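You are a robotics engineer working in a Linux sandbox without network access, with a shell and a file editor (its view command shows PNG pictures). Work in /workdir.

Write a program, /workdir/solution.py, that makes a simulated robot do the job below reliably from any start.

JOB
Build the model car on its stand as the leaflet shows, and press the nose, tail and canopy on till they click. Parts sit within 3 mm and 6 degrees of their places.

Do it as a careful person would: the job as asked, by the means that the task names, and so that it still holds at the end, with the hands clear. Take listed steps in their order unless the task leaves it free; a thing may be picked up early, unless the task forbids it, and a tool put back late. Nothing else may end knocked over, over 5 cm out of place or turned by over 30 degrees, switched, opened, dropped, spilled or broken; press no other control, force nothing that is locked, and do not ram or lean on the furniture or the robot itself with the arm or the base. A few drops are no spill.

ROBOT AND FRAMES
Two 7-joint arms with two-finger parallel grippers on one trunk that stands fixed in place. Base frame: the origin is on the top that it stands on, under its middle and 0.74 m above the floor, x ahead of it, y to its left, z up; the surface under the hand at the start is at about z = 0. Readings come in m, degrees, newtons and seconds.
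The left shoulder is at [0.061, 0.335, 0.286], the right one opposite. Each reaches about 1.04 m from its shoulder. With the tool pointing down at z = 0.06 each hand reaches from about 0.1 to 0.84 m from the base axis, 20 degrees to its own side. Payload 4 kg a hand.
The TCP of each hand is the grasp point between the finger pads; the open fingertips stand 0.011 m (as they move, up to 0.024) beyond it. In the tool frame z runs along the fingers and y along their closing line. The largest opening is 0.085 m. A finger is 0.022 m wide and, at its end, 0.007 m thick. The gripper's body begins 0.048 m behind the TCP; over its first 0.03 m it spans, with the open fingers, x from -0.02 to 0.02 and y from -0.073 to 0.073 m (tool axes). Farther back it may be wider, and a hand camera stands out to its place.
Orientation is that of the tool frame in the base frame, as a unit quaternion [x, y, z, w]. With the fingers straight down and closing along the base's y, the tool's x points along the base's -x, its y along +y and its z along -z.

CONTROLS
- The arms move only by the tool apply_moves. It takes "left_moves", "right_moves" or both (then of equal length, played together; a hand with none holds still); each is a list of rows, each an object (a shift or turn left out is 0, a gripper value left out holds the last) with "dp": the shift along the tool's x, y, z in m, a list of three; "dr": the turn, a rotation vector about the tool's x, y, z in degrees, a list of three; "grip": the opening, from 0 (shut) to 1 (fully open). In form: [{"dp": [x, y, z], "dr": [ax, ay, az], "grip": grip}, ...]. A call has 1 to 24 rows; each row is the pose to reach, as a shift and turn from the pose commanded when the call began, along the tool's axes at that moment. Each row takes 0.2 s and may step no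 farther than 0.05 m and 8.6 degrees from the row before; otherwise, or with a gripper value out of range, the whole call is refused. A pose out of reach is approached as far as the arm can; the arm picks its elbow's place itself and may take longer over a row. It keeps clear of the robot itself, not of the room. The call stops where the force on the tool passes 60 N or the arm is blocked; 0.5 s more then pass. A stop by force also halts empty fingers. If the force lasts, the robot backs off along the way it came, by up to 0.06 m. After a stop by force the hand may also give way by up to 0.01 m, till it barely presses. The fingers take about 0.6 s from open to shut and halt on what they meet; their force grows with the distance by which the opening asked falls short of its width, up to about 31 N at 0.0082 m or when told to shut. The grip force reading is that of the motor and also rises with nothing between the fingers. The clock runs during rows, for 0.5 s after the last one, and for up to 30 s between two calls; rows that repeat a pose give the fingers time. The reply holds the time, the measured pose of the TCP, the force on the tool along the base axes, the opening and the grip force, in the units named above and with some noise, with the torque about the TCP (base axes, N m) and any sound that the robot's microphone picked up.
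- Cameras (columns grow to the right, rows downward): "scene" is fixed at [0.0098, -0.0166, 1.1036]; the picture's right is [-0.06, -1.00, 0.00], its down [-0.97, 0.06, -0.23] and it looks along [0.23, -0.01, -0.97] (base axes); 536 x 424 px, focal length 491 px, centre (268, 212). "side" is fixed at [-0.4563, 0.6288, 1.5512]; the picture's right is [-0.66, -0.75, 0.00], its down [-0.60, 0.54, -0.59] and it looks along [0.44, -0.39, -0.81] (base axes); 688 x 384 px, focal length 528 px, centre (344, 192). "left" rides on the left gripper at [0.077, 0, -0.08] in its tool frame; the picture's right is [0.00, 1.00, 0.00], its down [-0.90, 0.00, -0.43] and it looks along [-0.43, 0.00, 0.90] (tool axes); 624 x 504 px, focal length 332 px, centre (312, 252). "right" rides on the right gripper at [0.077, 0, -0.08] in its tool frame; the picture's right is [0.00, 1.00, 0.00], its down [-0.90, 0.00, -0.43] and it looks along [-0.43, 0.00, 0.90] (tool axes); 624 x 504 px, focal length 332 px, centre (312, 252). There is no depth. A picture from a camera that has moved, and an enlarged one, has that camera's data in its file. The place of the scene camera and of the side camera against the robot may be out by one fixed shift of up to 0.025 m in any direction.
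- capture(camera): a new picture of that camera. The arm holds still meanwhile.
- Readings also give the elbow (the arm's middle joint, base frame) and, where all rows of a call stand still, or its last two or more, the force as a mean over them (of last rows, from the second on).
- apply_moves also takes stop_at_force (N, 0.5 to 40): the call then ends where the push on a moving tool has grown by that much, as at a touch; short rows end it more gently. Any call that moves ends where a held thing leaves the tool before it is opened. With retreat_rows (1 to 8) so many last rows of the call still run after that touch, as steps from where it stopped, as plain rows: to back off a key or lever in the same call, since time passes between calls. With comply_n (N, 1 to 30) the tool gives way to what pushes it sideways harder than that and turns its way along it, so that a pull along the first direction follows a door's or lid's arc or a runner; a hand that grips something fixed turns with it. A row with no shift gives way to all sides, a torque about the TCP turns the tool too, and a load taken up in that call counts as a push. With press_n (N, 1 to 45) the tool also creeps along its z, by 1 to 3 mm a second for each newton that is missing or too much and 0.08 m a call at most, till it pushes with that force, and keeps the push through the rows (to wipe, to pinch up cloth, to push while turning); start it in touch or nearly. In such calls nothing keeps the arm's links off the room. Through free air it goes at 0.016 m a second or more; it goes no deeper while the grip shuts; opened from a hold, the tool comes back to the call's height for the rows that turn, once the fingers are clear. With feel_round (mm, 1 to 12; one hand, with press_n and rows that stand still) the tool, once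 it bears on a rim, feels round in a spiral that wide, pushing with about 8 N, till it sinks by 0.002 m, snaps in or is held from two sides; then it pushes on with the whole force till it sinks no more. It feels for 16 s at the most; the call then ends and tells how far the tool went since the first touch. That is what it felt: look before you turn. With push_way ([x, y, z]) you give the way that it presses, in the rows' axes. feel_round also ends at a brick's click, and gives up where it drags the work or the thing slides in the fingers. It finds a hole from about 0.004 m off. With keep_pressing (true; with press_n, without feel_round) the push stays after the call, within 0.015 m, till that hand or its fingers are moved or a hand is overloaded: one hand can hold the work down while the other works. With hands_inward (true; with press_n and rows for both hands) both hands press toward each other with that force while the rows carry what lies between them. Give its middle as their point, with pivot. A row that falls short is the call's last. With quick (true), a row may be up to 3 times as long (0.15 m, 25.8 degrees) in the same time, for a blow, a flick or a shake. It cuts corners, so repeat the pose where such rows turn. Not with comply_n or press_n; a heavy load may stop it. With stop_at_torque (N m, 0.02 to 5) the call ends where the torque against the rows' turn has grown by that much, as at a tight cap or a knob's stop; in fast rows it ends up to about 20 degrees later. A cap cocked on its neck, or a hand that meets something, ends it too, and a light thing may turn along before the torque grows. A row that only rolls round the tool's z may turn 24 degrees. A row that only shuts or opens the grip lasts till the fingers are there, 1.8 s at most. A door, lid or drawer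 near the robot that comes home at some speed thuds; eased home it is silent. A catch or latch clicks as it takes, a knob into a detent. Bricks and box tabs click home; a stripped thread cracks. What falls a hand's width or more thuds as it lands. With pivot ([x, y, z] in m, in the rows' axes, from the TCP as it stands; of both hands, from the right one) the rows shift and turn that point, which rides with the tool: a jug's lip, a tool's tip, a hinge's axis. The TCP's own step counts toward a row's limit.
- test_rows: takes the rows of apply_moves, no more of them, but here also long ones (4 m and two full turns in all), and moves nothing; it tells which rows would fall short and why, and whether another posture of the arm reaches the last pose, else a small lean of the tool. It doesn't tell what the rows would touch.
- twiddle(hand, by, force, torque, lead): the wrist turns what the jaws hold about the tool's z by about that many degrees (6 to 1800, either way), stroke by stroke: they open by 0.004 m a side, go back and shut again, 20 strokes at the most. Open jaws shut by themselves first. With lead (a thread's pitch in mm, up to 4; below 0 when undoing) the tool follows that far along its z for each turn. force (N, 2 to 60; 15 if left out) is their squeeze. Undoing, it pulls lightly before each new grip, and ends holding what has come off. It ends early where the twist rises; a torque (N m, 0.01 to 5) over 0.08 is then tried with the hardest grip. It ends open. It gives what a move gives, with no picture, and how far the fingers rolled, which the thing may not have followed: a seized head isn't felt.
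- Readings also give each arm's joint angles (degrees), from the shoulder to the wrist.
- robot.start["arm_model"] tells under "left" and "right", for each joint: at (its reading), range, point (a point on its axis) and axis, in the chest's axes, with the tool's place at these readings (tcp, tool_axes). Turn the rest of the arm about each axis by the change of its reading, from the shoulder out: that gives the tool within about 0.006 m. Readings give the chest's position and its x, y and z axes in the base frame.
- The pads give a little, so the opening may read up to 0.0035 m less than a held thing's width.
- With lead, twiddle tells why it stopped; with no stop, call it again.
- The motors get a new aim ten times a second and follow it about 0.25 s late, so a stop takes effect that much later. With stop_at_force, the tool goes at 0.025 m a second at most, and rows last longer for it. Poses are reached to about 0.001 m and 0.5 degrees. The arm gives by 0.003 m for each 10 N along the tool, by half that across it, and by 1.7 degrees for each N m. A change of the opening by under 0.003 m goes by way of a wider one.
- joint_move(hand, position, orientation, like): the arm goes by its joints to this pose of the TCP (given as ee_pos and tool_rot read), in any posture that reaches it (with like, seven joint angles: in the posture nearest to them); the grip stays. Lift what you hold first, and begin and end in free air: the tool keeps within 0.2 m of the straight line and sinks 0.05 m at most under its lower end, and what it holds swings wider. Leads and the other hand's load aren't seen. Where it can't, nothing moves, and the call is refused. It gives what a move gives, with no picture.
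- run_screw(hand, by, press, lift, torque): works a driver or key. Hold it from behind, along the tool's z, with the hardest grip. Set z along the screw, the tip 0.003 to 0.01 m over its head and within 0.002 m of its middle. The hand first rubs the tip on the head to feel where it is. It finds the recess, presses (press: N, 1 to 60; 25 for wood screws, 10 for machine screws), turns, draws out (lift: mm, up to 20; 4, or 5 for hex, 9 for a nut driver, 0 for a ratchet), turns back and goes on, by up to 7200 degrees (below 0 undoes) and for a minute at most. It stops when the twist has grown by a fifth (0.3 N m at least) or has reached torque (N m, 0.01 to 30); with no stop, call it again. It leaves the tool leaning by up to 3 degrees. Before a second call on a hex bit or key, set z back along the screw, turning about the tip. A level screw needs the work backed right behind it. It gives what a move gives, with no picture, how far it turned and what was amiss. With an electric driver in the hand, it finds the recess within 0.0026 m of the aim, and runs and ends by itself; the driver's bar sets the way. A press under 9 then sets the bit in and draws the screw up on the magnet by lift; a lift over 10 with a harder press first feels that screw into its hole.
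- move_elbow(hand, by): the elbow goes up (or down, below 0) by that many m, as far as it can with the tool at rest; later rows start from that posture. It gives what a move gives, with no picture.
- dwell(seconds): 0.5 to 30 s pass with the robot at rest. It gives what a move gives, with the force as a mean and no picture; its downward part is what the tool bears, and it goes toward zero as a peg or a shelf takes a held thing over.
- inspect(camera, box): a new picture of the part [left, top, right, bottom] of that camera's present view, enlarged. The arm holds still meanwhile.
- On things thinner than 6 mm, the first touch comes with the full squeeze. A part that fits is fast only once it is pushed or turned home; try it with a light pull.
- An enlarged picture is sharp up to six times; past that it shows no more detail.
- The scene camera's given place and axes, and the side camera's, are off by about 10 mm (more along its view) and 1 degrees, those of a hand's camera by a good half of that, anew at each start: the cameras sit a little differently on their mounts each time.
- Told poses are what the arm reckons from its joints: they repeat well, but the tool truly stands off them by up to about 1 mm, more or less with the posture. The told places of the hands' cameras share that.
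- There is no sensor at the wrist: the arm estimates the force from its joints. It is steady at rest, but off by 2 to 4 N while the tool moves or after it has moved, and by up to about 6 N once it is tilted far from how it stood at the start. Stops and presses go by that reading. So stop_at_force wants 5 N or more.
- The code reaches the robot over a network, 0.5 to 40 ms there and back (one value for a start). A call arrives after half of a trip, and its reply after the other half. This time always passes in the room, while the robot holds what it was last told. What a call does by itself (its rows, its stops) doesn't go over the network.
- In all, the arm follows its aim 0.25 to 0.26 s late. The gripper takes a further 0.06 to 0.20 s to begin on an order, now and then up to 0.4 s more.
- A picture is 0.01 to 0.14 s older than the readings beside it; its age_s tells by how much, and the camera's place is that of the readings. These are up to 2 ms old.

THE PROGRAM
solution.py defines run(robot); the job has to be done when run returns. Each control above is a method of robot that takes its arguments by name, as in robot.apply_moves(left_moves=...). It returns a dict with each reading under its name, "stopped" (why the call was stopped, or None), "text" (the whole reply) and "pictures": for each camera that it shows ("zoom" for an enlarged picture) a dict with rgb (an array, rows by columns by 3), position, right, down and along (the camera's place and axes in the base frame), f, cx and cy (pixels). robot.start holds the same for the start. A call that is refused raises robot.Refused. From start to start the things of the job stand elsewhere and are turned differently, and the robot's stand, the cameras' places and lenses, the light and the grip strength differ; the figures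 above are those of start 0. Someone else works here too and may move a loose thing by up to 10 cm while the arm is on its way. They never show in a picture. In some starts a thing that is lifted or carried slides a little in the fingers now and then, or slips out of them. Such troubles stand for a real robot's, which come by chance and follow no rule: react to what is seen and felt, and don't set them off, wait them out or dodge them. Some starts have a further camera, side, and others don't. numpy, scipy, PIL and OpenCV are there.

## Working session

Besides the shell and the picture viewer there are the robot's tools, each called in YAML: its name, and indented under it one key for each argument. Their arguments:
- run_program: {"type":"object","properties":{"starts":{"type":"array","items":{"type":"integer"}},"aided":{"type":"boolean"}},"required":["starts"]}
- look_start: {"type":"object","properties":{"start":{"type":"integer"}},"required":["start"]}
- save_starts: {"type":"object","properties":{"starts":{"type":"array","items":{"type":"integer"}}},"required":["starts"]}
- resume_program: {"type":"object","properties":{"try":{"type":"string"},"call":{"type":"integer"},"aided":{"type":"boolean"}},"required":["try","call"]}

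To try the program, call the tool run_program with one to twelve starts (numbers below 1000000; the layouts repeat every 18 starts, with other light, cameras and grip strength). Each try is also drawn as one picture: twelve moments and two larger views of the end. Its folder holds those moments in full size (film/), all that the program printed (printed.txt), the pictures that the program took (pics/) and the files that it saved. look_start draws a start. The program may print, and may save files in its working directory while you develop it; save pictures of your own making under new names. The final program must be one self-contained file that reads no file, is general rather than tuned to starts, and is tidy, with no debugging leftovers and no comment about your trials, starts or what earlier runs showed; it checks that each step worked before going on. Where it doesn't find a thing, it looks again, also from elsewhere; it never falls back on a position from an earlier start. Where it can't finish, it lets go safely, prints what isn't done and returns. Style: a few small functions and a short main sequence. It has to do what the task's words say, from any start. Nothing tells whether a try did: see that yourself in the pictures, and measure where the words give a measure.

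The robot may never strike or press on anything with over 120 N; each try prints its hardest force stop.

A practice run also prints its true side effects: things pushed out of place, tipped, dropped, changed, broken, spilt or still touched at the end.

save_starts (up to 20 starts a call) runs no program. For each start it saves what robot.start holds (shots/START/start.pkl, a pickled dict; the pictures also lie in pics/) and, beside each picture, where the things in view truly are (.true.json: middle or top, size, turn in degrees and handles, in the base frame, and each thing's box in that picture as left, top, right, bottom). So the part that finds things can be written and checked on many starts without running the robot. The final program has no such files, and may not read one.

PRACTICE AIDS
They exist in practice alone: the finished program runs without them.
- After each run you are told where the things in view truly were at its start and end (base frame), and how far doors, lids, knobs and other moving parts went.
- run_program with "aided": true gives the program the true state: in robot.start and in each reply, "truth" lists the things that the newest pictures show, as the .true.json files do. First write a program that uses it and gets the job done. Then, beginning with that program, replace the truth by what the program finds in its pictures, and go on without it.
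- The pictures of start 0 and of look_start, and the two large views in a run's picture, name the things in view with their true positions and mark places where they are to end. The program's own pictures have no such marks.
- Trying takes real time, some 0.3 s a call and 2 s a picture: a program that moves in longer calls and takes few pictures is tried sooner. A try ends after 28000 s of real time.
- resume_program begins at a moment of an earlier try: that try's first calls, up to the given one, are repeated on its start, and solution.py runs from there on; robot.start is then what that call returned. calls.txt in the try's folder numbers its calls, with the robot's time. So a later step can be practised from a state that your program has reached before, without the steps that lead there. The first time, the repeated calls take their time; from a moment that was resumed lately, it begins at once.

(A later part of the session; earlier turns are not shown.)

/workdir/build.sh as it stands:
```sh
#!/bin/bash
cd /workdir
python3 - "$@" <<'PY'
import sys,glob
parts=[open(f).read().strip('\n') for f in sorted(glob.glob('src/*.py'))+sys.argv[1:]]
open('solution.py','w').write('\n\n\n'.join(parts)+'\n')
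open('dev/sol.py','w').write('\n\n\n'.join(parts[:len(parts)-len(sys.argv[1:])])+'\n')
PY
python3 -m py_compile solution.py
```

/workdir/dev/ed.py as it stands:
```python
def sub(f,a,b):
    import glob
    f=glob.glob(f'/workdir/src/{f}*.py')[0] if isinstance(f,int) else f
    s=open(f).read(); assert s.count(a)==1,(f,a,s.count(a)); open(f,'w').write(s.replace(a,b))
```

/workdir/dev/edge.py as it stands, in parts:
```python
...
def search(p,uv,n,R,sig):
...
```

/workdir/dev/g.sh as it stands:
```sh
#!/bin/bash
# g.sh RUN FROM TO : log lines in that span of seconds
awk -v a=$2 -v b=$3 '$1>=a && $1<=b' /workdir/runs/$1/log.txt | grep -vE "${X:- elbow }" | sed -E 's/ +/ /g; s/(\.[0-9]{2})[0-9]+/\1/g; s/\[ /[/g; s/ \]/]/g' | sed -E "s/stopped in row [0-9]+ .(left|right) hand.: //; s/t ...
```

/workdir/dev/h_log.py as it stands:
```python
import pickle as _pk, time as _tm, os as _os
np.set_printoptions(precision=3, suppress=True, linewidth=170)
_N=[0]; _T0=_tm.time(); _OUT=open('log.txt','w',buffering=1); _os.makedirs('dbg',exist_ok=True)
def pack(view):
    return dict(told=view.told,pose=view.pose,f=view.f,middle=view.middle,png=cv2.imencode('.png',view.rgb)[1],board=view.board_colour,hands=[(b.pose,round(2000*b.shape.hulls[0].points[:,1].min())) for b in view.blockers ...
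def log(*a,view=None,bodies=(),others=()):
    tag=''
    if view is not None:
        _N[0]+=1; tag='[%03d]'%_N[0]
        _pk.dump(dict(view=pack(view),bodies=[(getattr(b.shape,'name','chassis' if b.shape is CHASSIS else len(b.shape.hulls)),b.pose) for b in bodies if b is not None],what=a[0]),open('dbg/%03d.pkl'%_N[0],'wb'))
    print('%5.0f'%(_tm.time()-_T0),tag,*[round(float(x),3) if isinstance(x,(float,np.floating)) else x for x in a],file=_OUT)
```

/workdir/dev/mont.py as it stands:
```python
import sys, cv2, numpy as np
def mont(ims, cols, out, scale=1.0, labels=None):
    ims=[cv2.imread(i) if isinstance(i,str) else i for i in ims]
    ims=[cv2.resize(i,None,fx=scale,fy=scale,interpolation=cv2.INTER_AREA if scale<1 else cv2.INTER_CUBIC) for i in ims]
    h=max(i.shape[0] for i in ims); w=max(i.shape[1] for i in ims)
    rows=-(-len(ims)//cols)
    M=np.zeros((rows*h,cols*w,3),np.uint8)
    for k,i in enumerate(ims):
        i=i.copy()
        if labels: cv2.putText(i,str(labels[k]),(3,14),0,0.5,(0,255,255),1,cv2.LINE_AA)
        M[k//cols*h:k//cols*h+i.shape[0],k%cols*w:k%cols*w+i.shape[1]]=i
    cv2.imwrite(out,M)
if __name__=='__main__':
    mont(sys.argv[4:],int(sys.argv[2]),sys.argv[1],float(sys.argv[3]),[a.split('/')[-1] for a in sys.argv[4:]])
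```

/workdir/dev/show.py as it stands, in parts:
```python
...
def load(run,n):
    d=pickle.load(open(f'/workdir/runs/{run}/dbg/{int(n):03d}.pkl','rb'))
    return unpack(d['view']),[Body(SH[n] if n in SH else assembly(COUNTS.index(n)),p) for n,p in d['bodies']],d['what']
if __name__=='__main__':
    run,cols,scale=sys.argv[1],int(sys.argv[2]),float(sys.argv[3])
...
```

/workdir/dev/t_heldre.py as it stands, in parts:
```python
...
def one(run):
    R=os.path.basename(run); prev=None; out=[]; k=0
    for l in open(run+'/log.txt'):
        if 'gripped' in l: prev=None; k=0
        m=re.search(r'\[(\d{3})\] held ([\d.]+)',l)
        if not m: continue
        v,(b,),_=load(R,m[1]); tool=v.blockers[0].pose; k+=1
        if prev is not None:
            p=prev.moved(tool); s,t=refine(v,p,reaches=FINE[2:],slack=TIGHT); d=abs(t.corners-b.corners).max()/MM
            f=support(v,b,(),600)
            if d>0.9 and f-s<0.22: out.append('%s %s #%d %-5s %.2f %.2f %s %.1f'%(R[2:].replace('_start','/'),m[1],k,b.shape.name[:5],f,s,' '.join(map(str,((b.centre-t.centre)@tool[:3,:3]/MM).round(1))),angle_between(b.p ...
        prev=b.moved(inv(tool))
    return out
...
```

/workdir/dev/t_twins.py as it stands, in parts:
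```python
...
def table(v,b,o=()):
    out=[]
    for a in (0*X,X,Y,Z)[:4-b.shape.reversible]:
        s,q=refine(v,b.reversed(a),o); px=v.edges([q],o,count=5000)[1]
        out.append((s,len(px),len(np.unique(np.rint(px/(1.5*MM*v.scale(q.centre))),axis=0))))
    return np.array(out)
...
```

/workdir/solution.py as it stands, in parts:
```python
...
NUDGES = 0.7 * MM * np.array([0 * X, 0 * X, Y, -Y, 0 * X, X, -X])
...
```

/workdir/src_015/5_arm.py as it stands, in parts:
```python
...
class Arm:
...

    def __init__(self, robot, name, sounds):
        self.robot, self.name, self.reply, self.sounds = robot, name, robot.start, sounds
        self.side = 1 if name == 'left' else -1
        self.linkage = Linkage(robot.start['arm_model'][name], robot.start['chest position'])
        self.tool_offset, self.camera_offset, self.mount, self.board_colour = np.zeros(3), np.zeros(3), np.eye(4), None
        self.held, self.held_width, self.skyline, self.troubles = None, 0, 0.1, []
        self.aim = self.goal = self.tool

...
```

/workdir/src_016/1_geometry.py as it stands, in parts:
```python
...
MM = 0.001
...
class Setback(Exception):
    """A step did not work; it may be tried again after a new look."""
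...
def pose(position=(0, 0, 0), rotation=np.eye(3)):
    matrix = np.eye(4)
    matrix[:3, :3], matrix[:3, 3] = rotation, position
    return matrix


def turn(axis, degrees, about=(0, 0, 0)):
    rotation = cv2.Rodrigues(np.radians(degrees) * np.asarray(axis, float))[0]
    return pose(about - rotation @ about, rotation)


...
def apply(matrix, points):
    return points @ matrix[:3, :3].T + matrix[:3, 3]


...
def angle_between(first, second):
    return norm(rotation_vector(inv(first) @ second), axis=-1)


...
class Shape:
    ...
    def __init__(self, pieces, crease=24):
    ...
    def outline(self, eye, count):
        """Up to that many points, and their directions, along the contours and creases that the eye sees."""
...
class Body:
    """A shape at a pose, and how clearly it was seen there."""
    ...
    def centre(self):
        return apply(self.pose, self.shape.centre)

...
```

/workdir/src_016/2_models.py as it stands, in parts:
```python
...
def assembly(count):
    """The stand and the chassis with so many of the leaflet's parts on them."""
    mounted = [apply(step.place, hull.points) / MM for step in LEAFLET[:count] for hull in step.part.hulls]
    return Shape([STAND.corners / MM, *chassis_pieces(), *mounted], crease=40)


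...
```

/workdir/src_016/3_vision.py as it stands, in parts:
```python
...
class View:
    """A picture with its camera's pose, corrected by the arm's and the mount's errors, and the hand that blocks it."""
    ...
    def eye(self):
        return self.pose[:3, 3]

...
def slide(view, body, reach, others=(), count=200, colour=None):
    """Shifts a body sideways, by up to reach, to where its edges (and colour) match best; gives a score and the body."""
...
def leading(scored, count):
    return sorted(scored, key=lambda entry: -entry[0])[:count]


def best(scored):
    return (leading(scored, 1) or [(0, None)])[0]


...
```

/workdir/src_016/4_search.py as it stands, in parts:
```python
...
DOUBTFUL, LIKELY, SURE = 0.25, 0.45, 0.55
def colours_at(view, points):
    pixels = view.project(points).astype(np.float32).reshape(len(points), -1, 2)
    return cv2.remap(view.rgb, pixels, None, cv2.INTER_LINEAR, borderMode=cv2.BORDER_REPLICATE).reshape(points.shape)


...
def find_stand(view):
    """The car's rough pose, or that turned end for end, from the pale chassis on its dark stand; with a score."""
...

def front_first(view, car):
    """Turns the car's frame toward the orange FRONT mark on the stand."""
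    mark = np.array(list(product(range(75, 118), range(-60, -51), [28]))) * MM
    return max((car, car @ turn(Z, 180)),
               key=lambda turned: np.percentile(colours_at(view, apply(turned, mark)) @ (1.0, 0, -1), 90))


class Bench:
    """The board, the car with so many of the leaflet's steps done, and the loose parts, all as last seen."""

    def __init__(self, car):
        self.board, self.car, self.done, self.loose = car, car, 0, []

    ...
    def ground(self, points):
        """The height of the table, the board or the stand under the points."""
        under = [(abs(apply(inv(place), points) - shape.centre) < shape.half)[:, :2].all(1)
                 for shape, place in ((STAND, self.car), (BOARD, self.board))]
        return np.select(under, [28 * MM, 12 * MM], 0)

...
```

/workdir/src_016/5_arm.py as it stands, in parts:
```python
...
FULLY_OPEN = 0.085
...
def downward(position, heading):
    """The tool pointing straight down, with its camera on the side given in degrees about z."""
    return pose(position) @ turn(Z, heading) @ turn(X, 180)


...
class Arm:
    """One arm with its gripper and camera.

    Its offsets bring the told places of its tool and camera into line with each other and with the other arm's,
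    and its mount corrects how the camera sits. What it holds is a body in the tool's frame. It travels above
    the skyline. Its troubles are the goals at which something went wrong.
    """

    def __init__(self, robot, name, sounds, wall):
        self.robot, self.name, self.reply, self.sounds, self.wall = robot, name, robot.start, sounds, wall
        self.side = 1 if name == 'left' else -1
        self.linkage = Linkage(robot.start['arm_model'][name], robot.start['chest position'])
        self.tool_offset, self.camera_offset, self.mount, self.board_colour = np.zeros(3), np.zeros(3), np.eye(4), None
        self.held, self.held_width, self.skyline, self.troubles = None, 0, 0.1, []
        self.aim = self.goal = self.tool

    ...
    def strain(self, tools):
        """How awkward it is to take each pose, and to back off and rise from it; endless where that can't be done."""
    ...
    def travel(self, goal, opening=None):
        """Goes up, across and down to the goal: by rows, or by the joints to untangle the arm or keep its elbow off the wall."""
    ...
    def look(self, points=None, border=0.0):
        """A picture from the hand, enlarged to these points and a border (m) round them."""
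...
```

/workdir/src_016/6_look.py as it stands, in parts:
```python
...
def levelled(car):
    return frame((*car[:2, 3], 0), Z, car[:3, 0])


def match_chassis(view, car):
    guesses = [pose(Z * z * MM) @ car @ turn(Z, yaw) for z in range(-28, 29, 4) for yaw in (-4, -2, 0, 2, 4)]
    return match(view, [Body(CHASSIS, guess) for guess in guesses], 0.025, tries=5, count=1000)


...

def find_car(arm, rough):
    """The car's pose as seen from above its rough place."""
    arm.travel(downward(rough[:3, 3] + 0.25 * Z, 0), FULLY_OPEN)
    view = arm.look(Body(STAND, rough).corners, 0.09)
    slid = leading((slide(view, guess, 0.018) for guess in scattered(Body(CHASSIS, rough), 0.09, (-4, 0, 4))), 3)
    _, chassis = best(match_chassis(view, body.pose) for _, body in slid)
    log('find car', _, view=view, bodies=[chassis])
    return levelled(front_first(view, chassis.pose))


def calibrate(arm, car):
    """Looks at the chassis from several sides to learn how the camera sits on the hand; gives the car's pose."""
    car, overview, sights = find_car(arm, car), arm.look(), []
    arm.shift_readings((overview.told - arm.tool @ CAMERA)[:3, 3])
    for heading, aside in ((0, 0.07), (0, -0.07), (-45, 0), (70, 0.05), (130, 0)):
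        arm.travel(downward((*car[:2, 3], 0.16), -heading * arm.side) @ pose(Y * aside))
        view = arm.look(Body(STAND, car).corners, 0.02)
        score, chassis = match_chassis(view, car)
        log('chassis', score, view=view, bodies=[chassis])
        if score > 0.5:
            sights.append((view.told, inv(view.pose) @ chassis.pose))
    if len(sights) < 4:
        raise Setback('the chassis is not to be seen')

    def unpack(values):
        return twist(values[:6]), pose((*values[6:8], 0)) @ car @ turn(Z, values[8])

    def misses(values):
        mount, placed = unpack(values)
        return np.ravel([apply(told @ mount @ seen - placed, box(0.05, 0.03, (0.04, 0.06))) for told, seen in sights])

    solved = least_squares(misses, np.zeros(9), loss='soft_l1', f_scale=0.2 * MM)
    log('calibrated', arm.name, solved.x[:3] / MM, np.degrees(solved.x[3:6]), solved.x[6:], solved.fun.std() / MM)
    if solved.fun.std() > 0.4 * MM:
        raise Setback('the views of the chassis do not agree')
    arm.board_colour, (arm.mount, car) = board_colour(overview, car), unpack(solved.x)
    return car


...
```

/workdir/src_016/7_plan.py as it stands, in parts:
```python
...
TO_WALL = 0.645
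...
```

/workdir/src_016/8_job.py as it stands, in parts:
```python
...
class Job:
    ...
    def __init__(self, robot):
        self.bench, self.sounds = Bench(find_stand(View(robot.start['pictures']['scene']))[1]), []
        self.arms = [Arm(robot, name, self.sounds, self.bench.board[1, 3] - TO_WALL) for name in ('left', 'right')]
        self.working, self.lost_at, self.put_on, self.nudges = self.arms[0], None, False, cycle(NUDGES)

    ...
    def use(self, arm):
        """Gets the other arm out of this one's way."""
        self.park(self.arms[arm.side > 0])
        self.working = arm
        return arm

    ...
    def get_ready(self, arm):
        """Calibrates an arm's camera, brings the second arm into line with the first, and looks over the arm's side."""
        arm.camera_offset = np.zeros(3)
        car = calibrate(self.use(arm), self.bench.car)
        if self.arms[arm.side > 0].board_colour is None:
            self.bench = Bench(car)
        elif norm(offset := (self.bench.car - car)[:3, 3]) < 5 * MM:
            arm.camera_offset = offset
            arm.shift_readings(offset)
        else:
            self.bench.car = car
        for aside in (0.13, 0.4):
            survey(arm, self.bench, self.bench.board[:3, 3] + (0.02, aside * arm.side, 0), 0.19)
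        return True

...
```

```bash
cd /workdir && ls runs/016_start19 runs/016_start19/pics | head -30; ls shots | tr '\n' ' '; ls dev
```

```text
runs/016_start19:
calls.txt
dbg
film
film.png
log.txt
pics
printed.txt
solution.py

runs/016_start19/pics:
000_left.json
000_left.png
000_right.json
000_right.png
000_scene.json
000_scene.png
000_side.json
000_side.png
0 1 10 11 12 13 14 15 16 17 2 3 4 5 6 7 8 9 base.py
brief.sh
close.pkl
col.pkl
data.py
e1.py
e2.py
e3.py
ed.py
edge.py
events.sh
fake.py
fit_ch.py
fit_p.py
g.sh
h_exp.py
h_log.py
h_survey.py
h_try.py
he.pkl
kin.py
meas.py
mont.py
parts.py
plans.sh
s_close.py
s_lab.py
show.py
sol.py
sol_old.py
t_car.py
t_carfit.py
t_carfit2.py
t_carre.py
t_carstat.py
t_chock.py
t_close.py
t_col.py
t_find.py
t_grid.py
t_held2.py
t_heldre.py
t_heldstat.py
t_mc.py
t_mstat.py
t_over.py
t_pal.py
t_partoff.py
t_plan.py
t_stand.py
t_twins.py
tune.py
```

save_starts:
  starts: [19]

```text
shots/19: start.pkl, pics/000_scene.true.json, pics/000_right.true.json, pics/000_left.true.json, pics/000_side.true.json
```

```bash
cd /workdir/dev && cat t_stand.py | head -30; python3 - <<'E'
from mont import mont
import cv2
mont([cv2.imread(f'/workdir/shots/19/pics/000_{c}.png') for c in ('scene','left','right')],3,'/workdir/v/a.png',0.8,['scene','left','right'])
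E
```

```text
from sol import *
import pickle,json,time
def find_stand(view):
    xs,ys=np.meshgrid(np.arange(0.0,0.7,0.004),np.arange(-0.6,0.6,0.004))
    ground=np.dstack([xs,ys,np.full_like(xs,0.034)])
    plan=cv2.remap(np.log(view.rgb.astype(np.float32).mean(2)+10),view.project(ground).astype(np.float32),None,cv2.INTER_LINEAR,borderMode=cv2.BORDER_REPLICATE)
    out=[]
    for yaw in range(-180,0,3):
        x,y,_=np.abs(apply(turn(Z,-yaw),ground[:81,:81]-ground[40,40])).transpose(2,0,1)/MM
        pattern=np.select([(x<100)&(y<31)|(x<50)&(y<44),(x<125)&(y<62)],[1,0],0.5).astype(np.float32)
        sc=np.nan_to_num(cv2.matchTemplate(plan,pattern,cv2.TM_CCOEFF_NORMED,mask=((x<140)&(y<77)).astype(np.float32)),posinf=0)
        r,c=np.unravel_index(sc.argmax(),sc.shape); out.append((sc.max(),(ground[r+40,c+40],yaw)))
    return best(out)
for s in range(18):
    d=pickle.load(open(f'../shots/{s}/start.pkl','rb')); t=time.time()
    print(s,find_stand(View(d['pictures']['scene'])),round(time.time()-t,2))
for p in (WHEELS,BATTERY,FLOOR,SEAT,DASHBOARD,PANEL,NOSE,TAIL,CANOPY,WING): print(p.name,len(p.planes),len(p.cloud),np.round(p.rests,2).tolist()[:9])
```

View /workdir/v/a.png

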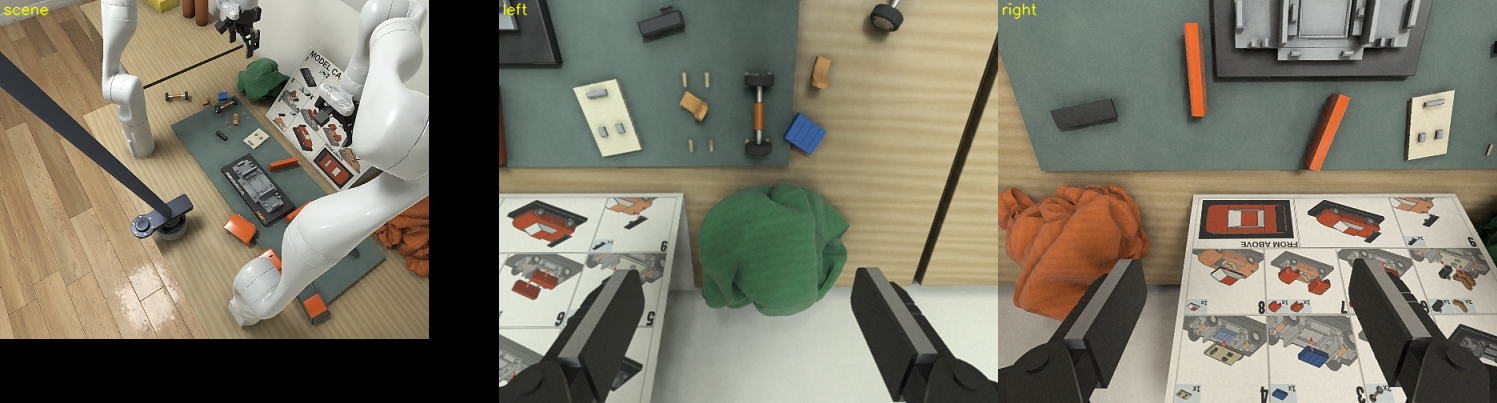

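```bash
cd /workdir/dev && cat > t_stand.py <<'E'
from show import *
from multiprocessing import Pool
import re
def one(run):
    R=os.path.basename(run); out=[]; L=open(run+'/log.txt').read()
    m=re.search(r'\[(\d{3})\] chassis',L)
    if not m: return ''
    car=load(R,m[1])[1][0].pose
    for n in re.findall(r'\[(\d{3})\] survey',L)[:4]:
        v=load(R,n)[0]; v.pose=v.told; s,p=find_stand(v); d=norm((p-car)[:2,3])
        out.append('%.2f%s'%(s,'/%d/%d'%(d/MM,abs((angle_between(p,car)+90)%180-90)) if d<.05 else ' X'))
    return R[1:].replace('_start','/')+': '+'  '.join(out)
if __name__=='__main__':
    print(*Pool(2).map(one,sorted(glob.glob('/workdir/runs/'+sys.argv[1]))),sep='\n')
E
OMP_NUM_THREADS=1 python3 t_stand.py '01[3-6]*'; grep -h "find car" ../runs/01[3-6]*/log.txt | awk '{printf "%s ", $NF}'
```

```text
13/0: 0.40 X  0.49 X  0.56/7/0  0.49 X
13/10: 0.51 X  0.48 X  0.53/6/3  0.53 X
13/12: 0.52 X  0.43 X  0.58/8/0  0.53 X
13/17: 0.35 X  0.49 X  0.57/3/0  0.50 X
14/14: 0.44 X  0.47 X  0.54/7/0  0.50 X
14/15: 0.50 X  0.42 X  0.58/9/0  0.52 X
14/16: 0.39 X  0.46 X  0.52/12/0  0.47/18/0
14/6: 0.54 X  0.47 X  0.56/5/0  0.48/11/0
14/7: 0.60 X  0.44 X  0.58/10/3  0.50 X
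14/9: 0.45 X  0.53 X  0.60/15/0  0.52/19/0
15/1: 0.49 X  0.44 X  0.58/5/0  0.49 X
15/11: 0.54 X  0.42 X  0.55/10/0  0.47/14/2
15/15: 0.50 X  0.41 X  0.59 X  0.53 X
15/2: 0.39 X  0.39 X  0.39 X  0.39 X
15/4: 0.44 X  0.47 X  0.59/8/0  0.53 X
15/5: 0.52 X  0.49 X  0.58/8/0  0.51 X
15/8: 0.55 X  0.47 X  0.58/3/1  0.50 X
16/11: 0.55 X  0.43 X  0.54/11/2  0.48/14/0

16/20: 0.40 X  0.43 X  0.58/11/3  0.49/8/0
16/22: 0.45 X  0.47 X  0.54/7/2  0.46 X
16/33: 0.51 X  0.46 X  0.55 X  0.52 X
16/8: 0.55 X  0.47 X  0.58/4/1  0.51 X
0.677 0.682 0.625 0.626 0.585 0.636 0.648 0.66 0.579 0.657 0.72 0.643 0.695 0.681 0.65 0.657 0.696 0.579 0.663 0.671 0.628 0.659 0.675 0.655 0.691 0.648 0.655 0.636 0.661 0.658 0.653 0.643 0.642 0.656 0.636 0.645 0.628 0.653 0.612 0.635 0.698 0.627 0.577 0.623 0.689 0.66 0.655 0.672 0.634 0.644 0.655 0.681 0.564 0.639 
```

```bash
cd /workdir && grep survey runs/016_start33/log.txt | head -4; python3 dev/show.py 016_start33 2 0.8 $(grep survey runs/016_start33/log.txt | head -3 | sed -E 's/.*\[([0-9]{3})\] survey.*/\1/' | sed -n '1p;3p')
```

```text
   37 [007] survey [ 0.326 -0.124  0.   ] None
   84 [014] survey [ 0.326 -0.394  0.   ] None
  125 [024] survey [0.326 0.136 0.   ] None
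  157 [031] survey [0.326 0.406 0.   ] None
```

View /workdir/v/a.png

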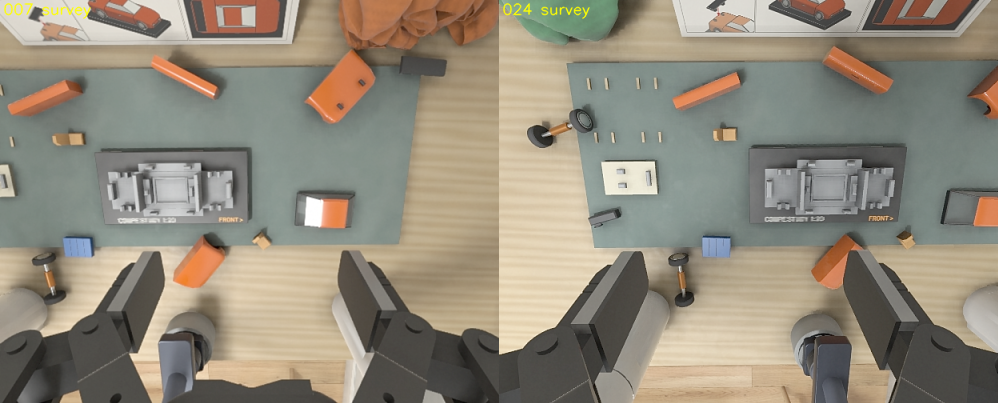

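```bash
cd /workdir && PYTHONPATH=dev python3 - <<'E'
from ed import sub
sub(4,'''    """The car's rough pose, or that turned end for end, from the pale chassis on its dark stand; with a score."""''',
'''    """Of the places that look like a pale chassis on a dark stand, that which has their edges; gives a score and the body."""''')
sub(4,'''        _, score, _, (column, row) = cv2.minMaxLoc(np.nan_to_num(scores, posinf=0))
        matches.append((score, pose(ground[row + 40, column + 40] * (1, 1, 0)) @ turn(Z, yaw)))
    return best(matches)
''','''        scores = np.nan_to_num(scores, posinf=0)
        peaks = (scores > 0.2) & (scores == cv2.dilate(scores, None, iterations=8))
        matches += [(score, pose(spot * (1, 1, 0)) @ turn(Z, yaw)) for score, spot in zip(scores[peaks], ground[40:-40, 40:-40][peaks])]
    return best(slide(view, Body(assembly(0), car), 0.02, count=600) for _, car in leading(matches, 400))
''')
E
./build.sh dev/h_log.py; cd dev; sed -i 's/s,p=find_stand(v);/s,p=find_stand(v); p=p.pose;/' t_stand.py; time OMP_NUM_THREADS=1 python3 t_stand.py '01[3-6]*'
```

```text
13/0: 0.55/4/0  0.38 X  0.63/6/0  0.70/5/0
13/10: 0.58/3/0  0.46 X  0.65/5/0  0.71/7/0
13/12: 0.51/10/0  0.65 X  0.51/6/0  0.55/8/0
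13/17: 0.67/0/0  0.73/2/0  0.64/4/0  0.68/5/2
14/14: 0.60/4/0  0.71 X  0.62/7/0  0.66/10/0
14/15: 0.62/1/0  0.41 X  0.59/6/0  0.62/5/0
14/16: 0.61/5/0  0.53 X  0.65/15/0  0.68/15/0
14/6: 0.58/1/0  0.59/8/2  0.62/7/0  0.69/8/0
14/7: 0.63/1/0  0.59 X  0.54/10/0  0.59/14/0
14/9: 0.69/1/0  0.74/3/0  0.62/14/0  0.70/12/0
15/1: 0.66/2/0  0.67/8/2  0.61/5/0  0.69/4/0
15/11: 0.63/2/0  0.67/1/0  0.59/10/0  0.67/10/0
15/15: 0.62/1/0  0.53 X  0.57/6/0  0.62/6/0
15/2: 0.70/0/0  0.70/1/0  0.69/1/0  0.70/1/0
15/4: 0.59/1/3  0.65/3/3  0.53/11/0  0.63/15/2
15/5: 0.60/2/0  0.79 X  0.41/10/0  0.51/14/0
15/8: 0.53 X  0.53/21/3  0.62/5/1  0.69/4/1
16/11: 0.63/2/0  0.62 X  0.58/11/0  0.68/10/0

16/20: 0.61/2/0  0.62/5/2  0.59/12/0  0.65/16/0
16/22: 0.53/5/2  0.79 X  0.56/6/0  0.64/11/0
16/33: 0.61/10/0  0.64/13/3  0.67/10/0  0.72/11/0
16/8: 0.51/12/1  0.53/22/3  0.62/5/1  0.69/4/1
real	1m37.681s
user	3m12.150s
sys	0m0.703s
```

```bash
cd /workdir && PYTHONPATH=dev python3 - <<'E'
s=open('src/4_search.py').read()
a=s.index('def find_stand'); b=s.index('def front_first')
s=s[:a]+'''def find_stand(view):
    """The bare chassis on its stand, maybe end for end, from their edges in a plan of the table; gives a score and the body."""
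    ground = np.moveaxis(np.mgrid[0:0.72:0.003, -0.42:0.42:0.003, 0.034:1][..., 0], 0, 2) + view.eye * Y
    plan = cv2.GaussianBlur(np.sqrt(np.float32(colours_at(view, ground))), (0, 0), 0.8)
    field = ((np.gradient(plan, axis=0) + 1j * np.gradient(plan, axis=1)) ** 2).sum(2)
    field = np.complex64(field / (abs(field) + 0.03))[..., None].view(np.float32)
    (points, ways), matches = assembly(0).outline(Z, 2000), []
    for turned in (turn(Z, yaw) for yaw in range(-180, 0, 2)):
        pattern = np.zeros((101, 101, 1), np.complex64)
        pattern[(*np.int32(apply(turned, points)[:, :2].T / 0.003 + 50.5), 0)] = (apply(turned, ways) @ (1j, -1, 0)) ** 2
        _, score, _, (column, row) = cv2.minMaxLoc(cv2.matchTemplate(field, pattern.view(np.float32), cv2.TM_CCORR))
        matches.append((score, Body(assembly(0), pose(ground[row + 50, column + 50] * (1, 1, 0)) @ turned)))
    print('  ', [round(m[0]) for m in leading(matches, 90)[::10]], end='') if 0 else 0
    return best(slide(view, body, 0.02, count=600) for _, body in leading(matches, 10))


'''+s[b:]
s=s.replace("    print('  ', [round(m[0]) for m in leading(matches, 90)[::10]], end='') if 0 else 0\n","")
open('src/4_search.py','w').write(s)
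E
./build.sh dev/h_log.py; cd dev; time OMP_NUM_THREADS=1 python3 t_stand.py '01[3-6]*'
```

```text
13/0: 0.59/6/0  0.29 X  0.63/5/0  0.21 X
13/10: 0.57/3/0  0.26 X  0.65/5/0  0.23 X
13/12: 0.53/10/0  0.21 X  0.53/6/0  0.16 X
13/17: 0.70/0/0  0.27 X  0.64/4/0  0.22 X
14/14: 0.62/4/0  0.35 X  0.60/8/0  0.18 X
14/15: 0.62/1/0  0.24 X  0.58/6/0  0.19 X
14/16: 0.61/4/0  0.29 X  0.65/14/0  0.19 X
14/6: 0.57/1/0  0.23 X  0.63/7/0  0.21 X
14/7: 0.65/0/0  0.25 X  0.52/10/2  0.15 X
14/9: 0.69/0/0  0.32 X  0.63/15/0  0.28 X
15/1: 0.67/3/0  0.24 X  0.62/5/0  0.24 X
15/11: 0.64/2/0  0.26 X  0.60/10/0  0.21 X
15/15: 0.62/1/0  0.24 X  0.56/7/0  0.20 X
15/2: 0.69/0/0  0.69/1/0  0.69/0/0  0.69/1/0
15/4: 0.70/1/0  0.34 X  0.52/12/0  0.30 X
15/5: 0.60/3/0  0.21 X  0.40/12/2  0.16 X
15/8: 0.53/12/1  0.32 X  0.63/5/1  0.32 X
16/11: 0.65/2/0  0.25 X  0.58/10/0  0.20 X

16/20: 0.64/2/0  0.27 X  0.60/12/0  0.22 X
16/22: 0.58/5/0  0.30 X  0.56/5/0  0.25 X
16/33: 0.64/10/1  0.30 X  0.67/9/0  0.24 X
16/8: 0.50/11/1  0.32 X  0.63/4/1  0.36 X
real	0m18.913s
user	0m36.324s
sys	0m0.506s
```

```bash
cd /workdir && PYTHONPATH=dev python3 - <<'E'
from ed import sub
sub(4,"np.mgrid[0:0.72:0.003,","np.mgrid[0:0.62:0.003,")
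s=open('src/6_look.py').read()
a=s.index('def find_car'); b=s.index('def calibrate')
s=s[:a]+'''def overlook(arm, point):
    """A picture from high over a point of the table."""
    arm.travel(downward((*point[:2], 0.36), 0) @ turn(Y, 12), FULLY_OPEN)
    return arm.look()


def find_car(arm):
    """Looks for the chassis from high up and then closely, from one place after another; gives the car's pose."""
    for aside in (0, 0.25, -0.15):
        _, rough = find_stand(overlook(arm, (0.32, aside * arm.side)))
        above = downward((*rough.centre[:2], 0.25), 0)
        if arm.strain(above)[0] < np.inf:
            arm.travel(above)
            view = arm.look(rough.corners, 0.07)
            score, chassis = match_chassis(view, rough.pose)
            log('find car', _, score, view=view, bodies=[chassis])
            if score > LIKELY:
                return levelled(front_first(view, chassis.pose))
    raise Setback('the chassis is not to be seen')


'''+s[b:]
open('src/6_look.py','w').write(s)
sub(6,"def calibrate(arm, car):","def calibrate(arm):")
sub(6,"find_car(arm, car), arm.look(), []","find_car(arm), arm.look(), []")
sub(6,"        raise Setback('the chassis is not to be seen')\n\n    def unpack","        raise Setback('the chassis is not seen clearly')\n\n    def unpack")
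sub(8,'''        self.bench, self.sounds = Bench(find_stand(View(robot.start['pictures']['scene']))[1]), []
        self.arms = [Arm(robot, name, self.sounds, self.bench.board[1, 3] - TO_WALL) for name in ('left', 'right')]
''','''        self.bench, self.sounds = Bench(), []
        self.arms = [Arm(robot, name, self.sounds) for name in ('left', 'right')]
''')
sub(5,'''    def __init__(self, robot, name, sounds, wall):
        self.robot, self.name, self.reply, self.sounds, self.wall = robot, name, robot.start, sounds, wall
''','''    def __init__(self, robot, name, sounds):
        self.robot, self.name, self.reply, self.sounds = robot, name, robot.start, sounds
''')
sub(5,"self.held, self.held_width, self.skyline, self.troubles = None, 0, 0.1, []","self.held, self.held_width, self.skyline, self.wall, self.troubles = None, 0, 0.1, -np.inf, []")
sub(5,"the skyline. Its troubles","the skyline and left of the wall. Its troubles")
sub(4,'''    def __init__(self, car):
        self.board, self.car, self.done, self.loose = car, car, 0, []''','''    def __init__(self):
        self.board, self.car, self.done, self.loose = np.eye(4), np.eye(4), 0, []''')
sub(8,'''        car = calibrate(self.use(arm), self.bench.car)
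        if self.arms[arm.side > 0].board_colour is None:
            self.bench = Bench(car)
''','''        car = calibrate(self.use(arm))
        if self.arms[arm.side > 0].board_colour is None:
            self.bench.board, self.bench.car, arm.wall = car, car, car[1, 3] - TO_WALL
''')
E
grep -n "Bench(" dev/*.py | grep -v "sol" | cut -c1-140; X="elbow|car " W=120 dev/g.sh 016_start8 389 510 | head -40
```

```text
dev/t_col.py:15:    R=os.path.basename(run); rf=refs(R); car=carof(R); B=Bench(car)
dev/t_find.py:8:    d=data(s); out=[]; t0=time.time(); B={}; n=0; bench=Bench(d['views'][0]['car']); found=bench.loose
dev/t_find.py:34:        sc,b=identify(v,Bench(d['views'][k]['car']),[p for p in KIND.values() if p.colour==part.colour],c,0.02)
dev/t_over.py:4:    car=carof(R); rf=refs(R); B=Bench(car); out=[]
dev/t_plan.py:5:    job=Job(Fake(s)); d=data(s); job.bench=Bench(d['views'][0]['car'])
 389 PLAN side panel right 1.41 0.01 [0.00 0. -1.] 0 324.3
 399 [090] before pick 0.84 [-0.08 0.40 -0.] [-0. -0. -0.06]
 404 gripped 0.01 0.01 40.2 [-0.4 -0.9 1.] [-0.35 0.59 -0.1]
 407 [091] held 0.81 [0.71 -0.63 -0.70] [0.13 0.26 0.36]
 412 [092] held 0.88 [0.12 0.14 4.26] [0.64 -0.02 0.05]
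 417 [094] held 0.83 [0.46 -0.17 -0.91] [-0.10 0.22 -0.19]
 422 lowered 5.5 [0.05 0.29 5.97] [-0.4 -1.2 0.]
 427 [097] mounted side panel 0.50 [-0.16 -0.07 0.11] [-0.00 -0.05 0.47] 0.79 [-0.94 7.13 9.09]
 427 SETBACK the side panel does not sit in its place
 429 PLAN side panel left 3.08 0.01 [0.00 0. -1.] 0 360.6
 440 [098] before pick 0.58 [0.73 -7.19 9.81] [-4.43 7.95 0.10]
 440 SETBACK the side panel lies otherwise
 444 PLAN side panel right 1.41 0.01 [0.00 0. -1.] 0 401.6
 454 [099] before pick 0.61 [-2.04 5.65 -30.81] [7.67 -3.84 0.33]
 454 SETBACK the side panel lies otherwise
 467 SETBACK the side panel cannot be reached
 473 [100] survey [0.31 -0.05 0.] None
 478 [101] found side panel 0.18 [0.09 0.09 0.01] [0. 0. 1.]
 485 [102] found side panel 0.57 [0.10 0.03 0.01] [0. 0. 1.]
 489 [103] found side panel 0.09 [0.06 0.09 0.01] [0. 0. 1.]
 492 [104] survey [0.31 -0.05 0.] side panel
 506 [105] found side panel 0.74 [0.29 -0.04 0.06] [-0.01 0.00 1.]
 507 PLAN side panel left 4.67 0.01 [0.00 0. -1.] 0 417.1
```

```bash
cd /workdir && PYTHONPATH=dev python3 - <<'E'
from ed import sub
sub(4,'''    def __init__(self):
        self.board, self.car, self.done, self.loose = np.eye(4), np.eye(4), 0, []''','''    def __init__(self, car):
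        self.board, self.car, self.done, self.loose = car, car, 0, []''')
sub(8,"self.bench, self.sounds = Bench(), []","self.bench, self.sounds = Bench(np.eye(4)), []")
sub(8,"self.bench.board, self.bench.car, arm.wall = car, car, car[1, 3] - TO_WALL","self.bench, arm.wall = Bench(car), car[1, 3] - TO_WALL")
E
./build.sh dev/h_log.py; python3 dev/show.py 016_start8 3 0.7 94 95 97 98 99 105
```

```text
(no output)
```

View /workdir/v/a.png

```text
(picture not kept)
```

```bash
cd /workdir && X="elbow" W=110 dev/g.sh 016_start8 856 990 | grep -v stopped | head -44; echo; X="elbow" W=110 dev/g.sh 016_start22 800 896 | grep -v stopped
```

```text
 856 PLAN rear wing right 1.29 0.02 [0. 0. -1.] 0 799.4
 861 [160] before pick 1.01 [-0.37 -0.10 0.] [0. 0. 0.08]
 864 gripped 0.02 0.02 41.4 [-0.3 -0.5 2.5] [-0.25 -0.23 0.42]
 867 [161] held 0.98 [-0.15 0.32 0.21] [-0.02 -0.39 -0.02]
 875 [162] held 0.94 [-0.17 0.16 -0.09] [-0.11 -0.10 0.00]
 878 [163] car 0.42 [-0.12 -0.07 0.02] [-0. -0. -0.25]
 883 [164] held 0.93 [0.22 0.07 0.09] [0.01 -0.08 -0.17]
 884 [165] car 0.40 [-0.18 0.01 0.01] [-0. 0. -0.23]
 888 lowered 0.0 [-0.11 0.71 4.95] [-0.1 -0.3 -1.2]
 892 [166] held 0.91 [0.22 -0.04 -0.15] [0.16 0.25 0.07]
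 894 [167] car 0.47 [-0.00 0.14 0.00] [-0. -0. 0.22]
 897 [168] held 0.86 [0.00 0.04 0.06] [0.00 0.12 -0.11]
 899 [169] car 0.46 [-0.20 -0.02 0.02] [-0. 0. -0.26]
 903 lowered 0.0 [-0.32 0.06 5.24] [-1.9 -0.3 0.2]
 907 [170] held 0.95 [-0.28 -0.13 -0.00] [-0.00 -0.14 0.14]
 908 [171] car 0.46 [0.46 -0.04 0.01] [-0. -0. 0.20]
 911 [172] held 0.94 [-0.03 0.24 -0.01] [0.03 -0.03 -0.17]
 913 [173] car 0.47 [-0.23 0.08 0.02] [-0. -0. -0.19]
 916 lowered 0.0 [0.20 0.13 5.66] [-1.8 -1.8 0.7]
 920 [174] held 0.94 [0.29 -0.30 0.10] [-0.03 0.16 0.12]
 921 [175] car 0.43 [0.06 -0.34 0.01] [-0. -0. 0.22]
 925 [176] held 0.91 [-0.07 0.04 -0.07] [-0.00 -0.10 -0.11]
 926 [177] car 0.44 [-0.07 0.16 0.02] [-0. 0. -0.19]
 930 lowered 0.0 [-0.43 0.63 5.33] [-1.2 -1.2 -0.5]
 931 SETBACK the rear wing does not go into its place
 933 SET DOWN [0.37 0.10 0.02] [0. 0. 1.]
 936 [178] held 0.94 [0.02 0.16 -0.03] [-0.16 0.04 0.00]
 941 PLAN rear wing left 1.29 0.02 [0. 0. -1.] 0 694.7
 947 [179] before pick 1.04 [0.03 -0.24 0.00] [0.23 -0.08 -0.01]
 952 gripped 0.02 0.02 41.0 [-0.9 1.1 2.3] [0.4 0.51 -0.06]
 954 [180] held 0.98 [-0.48 -0.28 0.07] [-0.19 0.03 -0.38]
 957 [181] held 0.99 [-0.18 -0.15 0.05] [0.06 0.07 0.05]
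 959 [182] car 0.50 [0.14 -0.01 0.02] [-0. -0. 0.37]
 963 [183] held 0.99 [0.15 -0.02 0.13] [0.00 0.10 0.01]
 965 [184] car 0.59 [0.02 0.18 0.00] [-0. 0. 0.02]
 969 lowered 0.0 [0.33 -0.03 0.13] [-1.7 0.8 3.4]
 974 [185] car 0.54 [-0.16 -0.21 0.00] [-0. 0. 0.00]
 975 [186] mounted rear wing 0.86 [0.37 1.16 -0.03] [0.00 -0.00 0.03] 0.93 [0.26 0.69 -0.38]
 985 press 8 [0.71 -0.61 -0.99] [-1.7 2.2 9.4] []
 990 [187] car 0.52 [0.13 0.11 0.02] [-0. -0. 0.01]

 800 PLAN canopy right 8.25 0.05 [0.26 0. -0.96] 0 750.8
 804 [147] before pick 0.74 [-0.00 -0.05 -0.] [0. 0. -0.01]
 809 gripped 0.05 0.05 20.0 [0.6 -0.1 3.1] [0.07 0.05 0.55]
 812 [148] held 0.68 [-1.76 0.87 3.21] [0.25 -0.79 0.19]
 816 [149] held 0.69 [-0.07 -0.19 0.02] [0.00 -0.03 0.03]
 818 [150] car 0.45 [0.52 0.22 0.00] [0. -0. 0.21]
 823 [151] held 0.69 [0.22 -0.19 0.18] [-0.06 -0.02 -0.15]
 824 [152] car 0.64 [-0.53 -0.06 0.00] [0. 0. -0.12]
 829 lowered 0.5 [0.26 -0.03 1.85] [1.2 -2.1 5.2]
 833 [153] car 0.38 [-0.17 0.14 0.00] [0. 0. -0.29]
 840 [154] car far 0.41 [0.54 -0.01 0.00] [-0. 0. 0.09]
 844 [155] mounted canopy 0.43 [-1.75 -2.05 0.06] [-0.04 -0.00 0.86] 0.80 [-0.73 1.80 4.13]
 852 press 8 [0.31 0.07 2.90] [-1.7 -0.5 7.5] []
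 855 press 12 [0.41 0.07 2.80] [-1.6 -0.4 11.5] []
 858 press 17 [0.31 -0.12 2.80] [-2.6 -1.2 17.3] []
 861 press 24 [0.61 -0.02 2.70] [-4.6 -2.1 23.9] []
 864 press 32 [0.81 0.07 2.50] [-4.5 -5.6 33.] []
 868 [156] car 0.67 [-0.18 0.06 -0.00] [-0. -0. -0.16]
 870 [157] mounted canopy 0.35 [-1.26 1.89 0.02] [-0.00 -0.00 1.27] 0.50 [0.97 1.21 7.37]
 870 pressed 2.50 []
 870 SETBACK the canopy does not sit in its place
 877 [158] survey [0.30 -0.19 0.] None
 879 [159] survey [0.30 -0.19 0.] canopy
 895 [160] found canopy 0.71 [0.30 -0.19 0.08] [-0.05 0.00 0.99]
 895 PLAN canopy right 1.63 0.05 [0.00 0. -1.] 0 817.8
```

```bash
cd /workdir && python3 dev/show.py 016_start8 2 1.15 165 184
```

```text
(no output)
```

View /workdir/v/a.png

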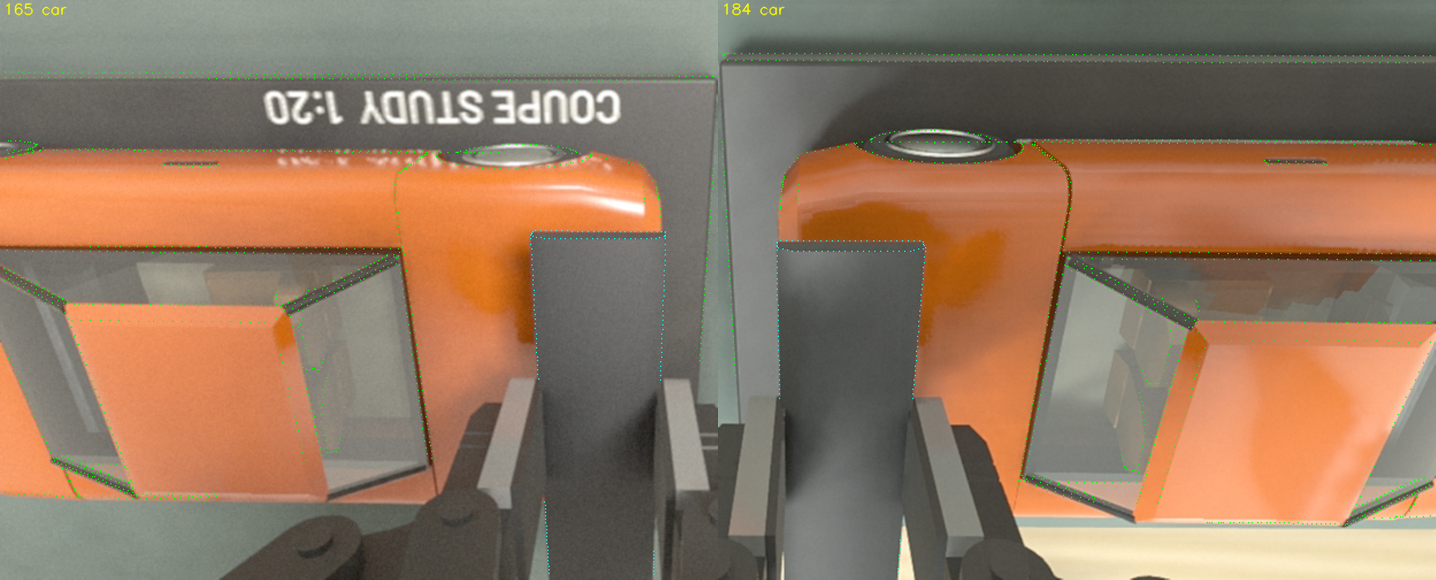

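```bash
cd /workdir && PYTHONPATH=dev python3 - <<'E'
from ed import sub
sub(8,"NUDGES = 0.7 * MM * np.array([0 * X, 0 * X, Y, -Y, 0 * X, X, -X])","NUDGES = MM * np.array([0 * X, 0 * X, X, -X, 0 * X, 0.7 * Y, -0.7 * Y])")
sub(8,"        goal = pose(next(self.nudges)) @ goal\n","        goal = pose(goal[:3, :3] @ next(self.nudges) * (1, 1, 0)) @ goal\n")
sub(8,"self.working, self.lost_at, self.put_on, self.nudges = self.arms[0], None, False, cycle(NUDGES)","self.working, self.lost_at, self.checks_due, self.nudges = self.arms[0], None, 0, cycle(NUDGES)")
sub(8,"                self.put_on = True\n","                self.checks_due = 2\n")
sub(8,"        if self.put_on:\n","        if self.checks_due:\n")
sub(8,"return (self.put_on or self.mount","return (self.checks_due or self.mount")
sub(8,'''        self.put_on = False
        self.bench.loose += [seen] if seen else []
''','''        self.checks_due -= 1
        self.bench.loose += [seen] if seen and not self.checks_due else []
''')
sub(8,"self.lost_at, self.put_on, self.nudges = None, False, cycle(NUDGES)","self.lost_at, self.checks_due, self.nudges = None, 0, cycle(NUDGES)")
sub(8,"ATTEMPTS = 14","ATTEMPTS = 16")
E
./build.sh dev/h_log.py; grep -n put_on solution.py; rm -rf src_017; cp -r src src_017
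```

```text
(no output)
```

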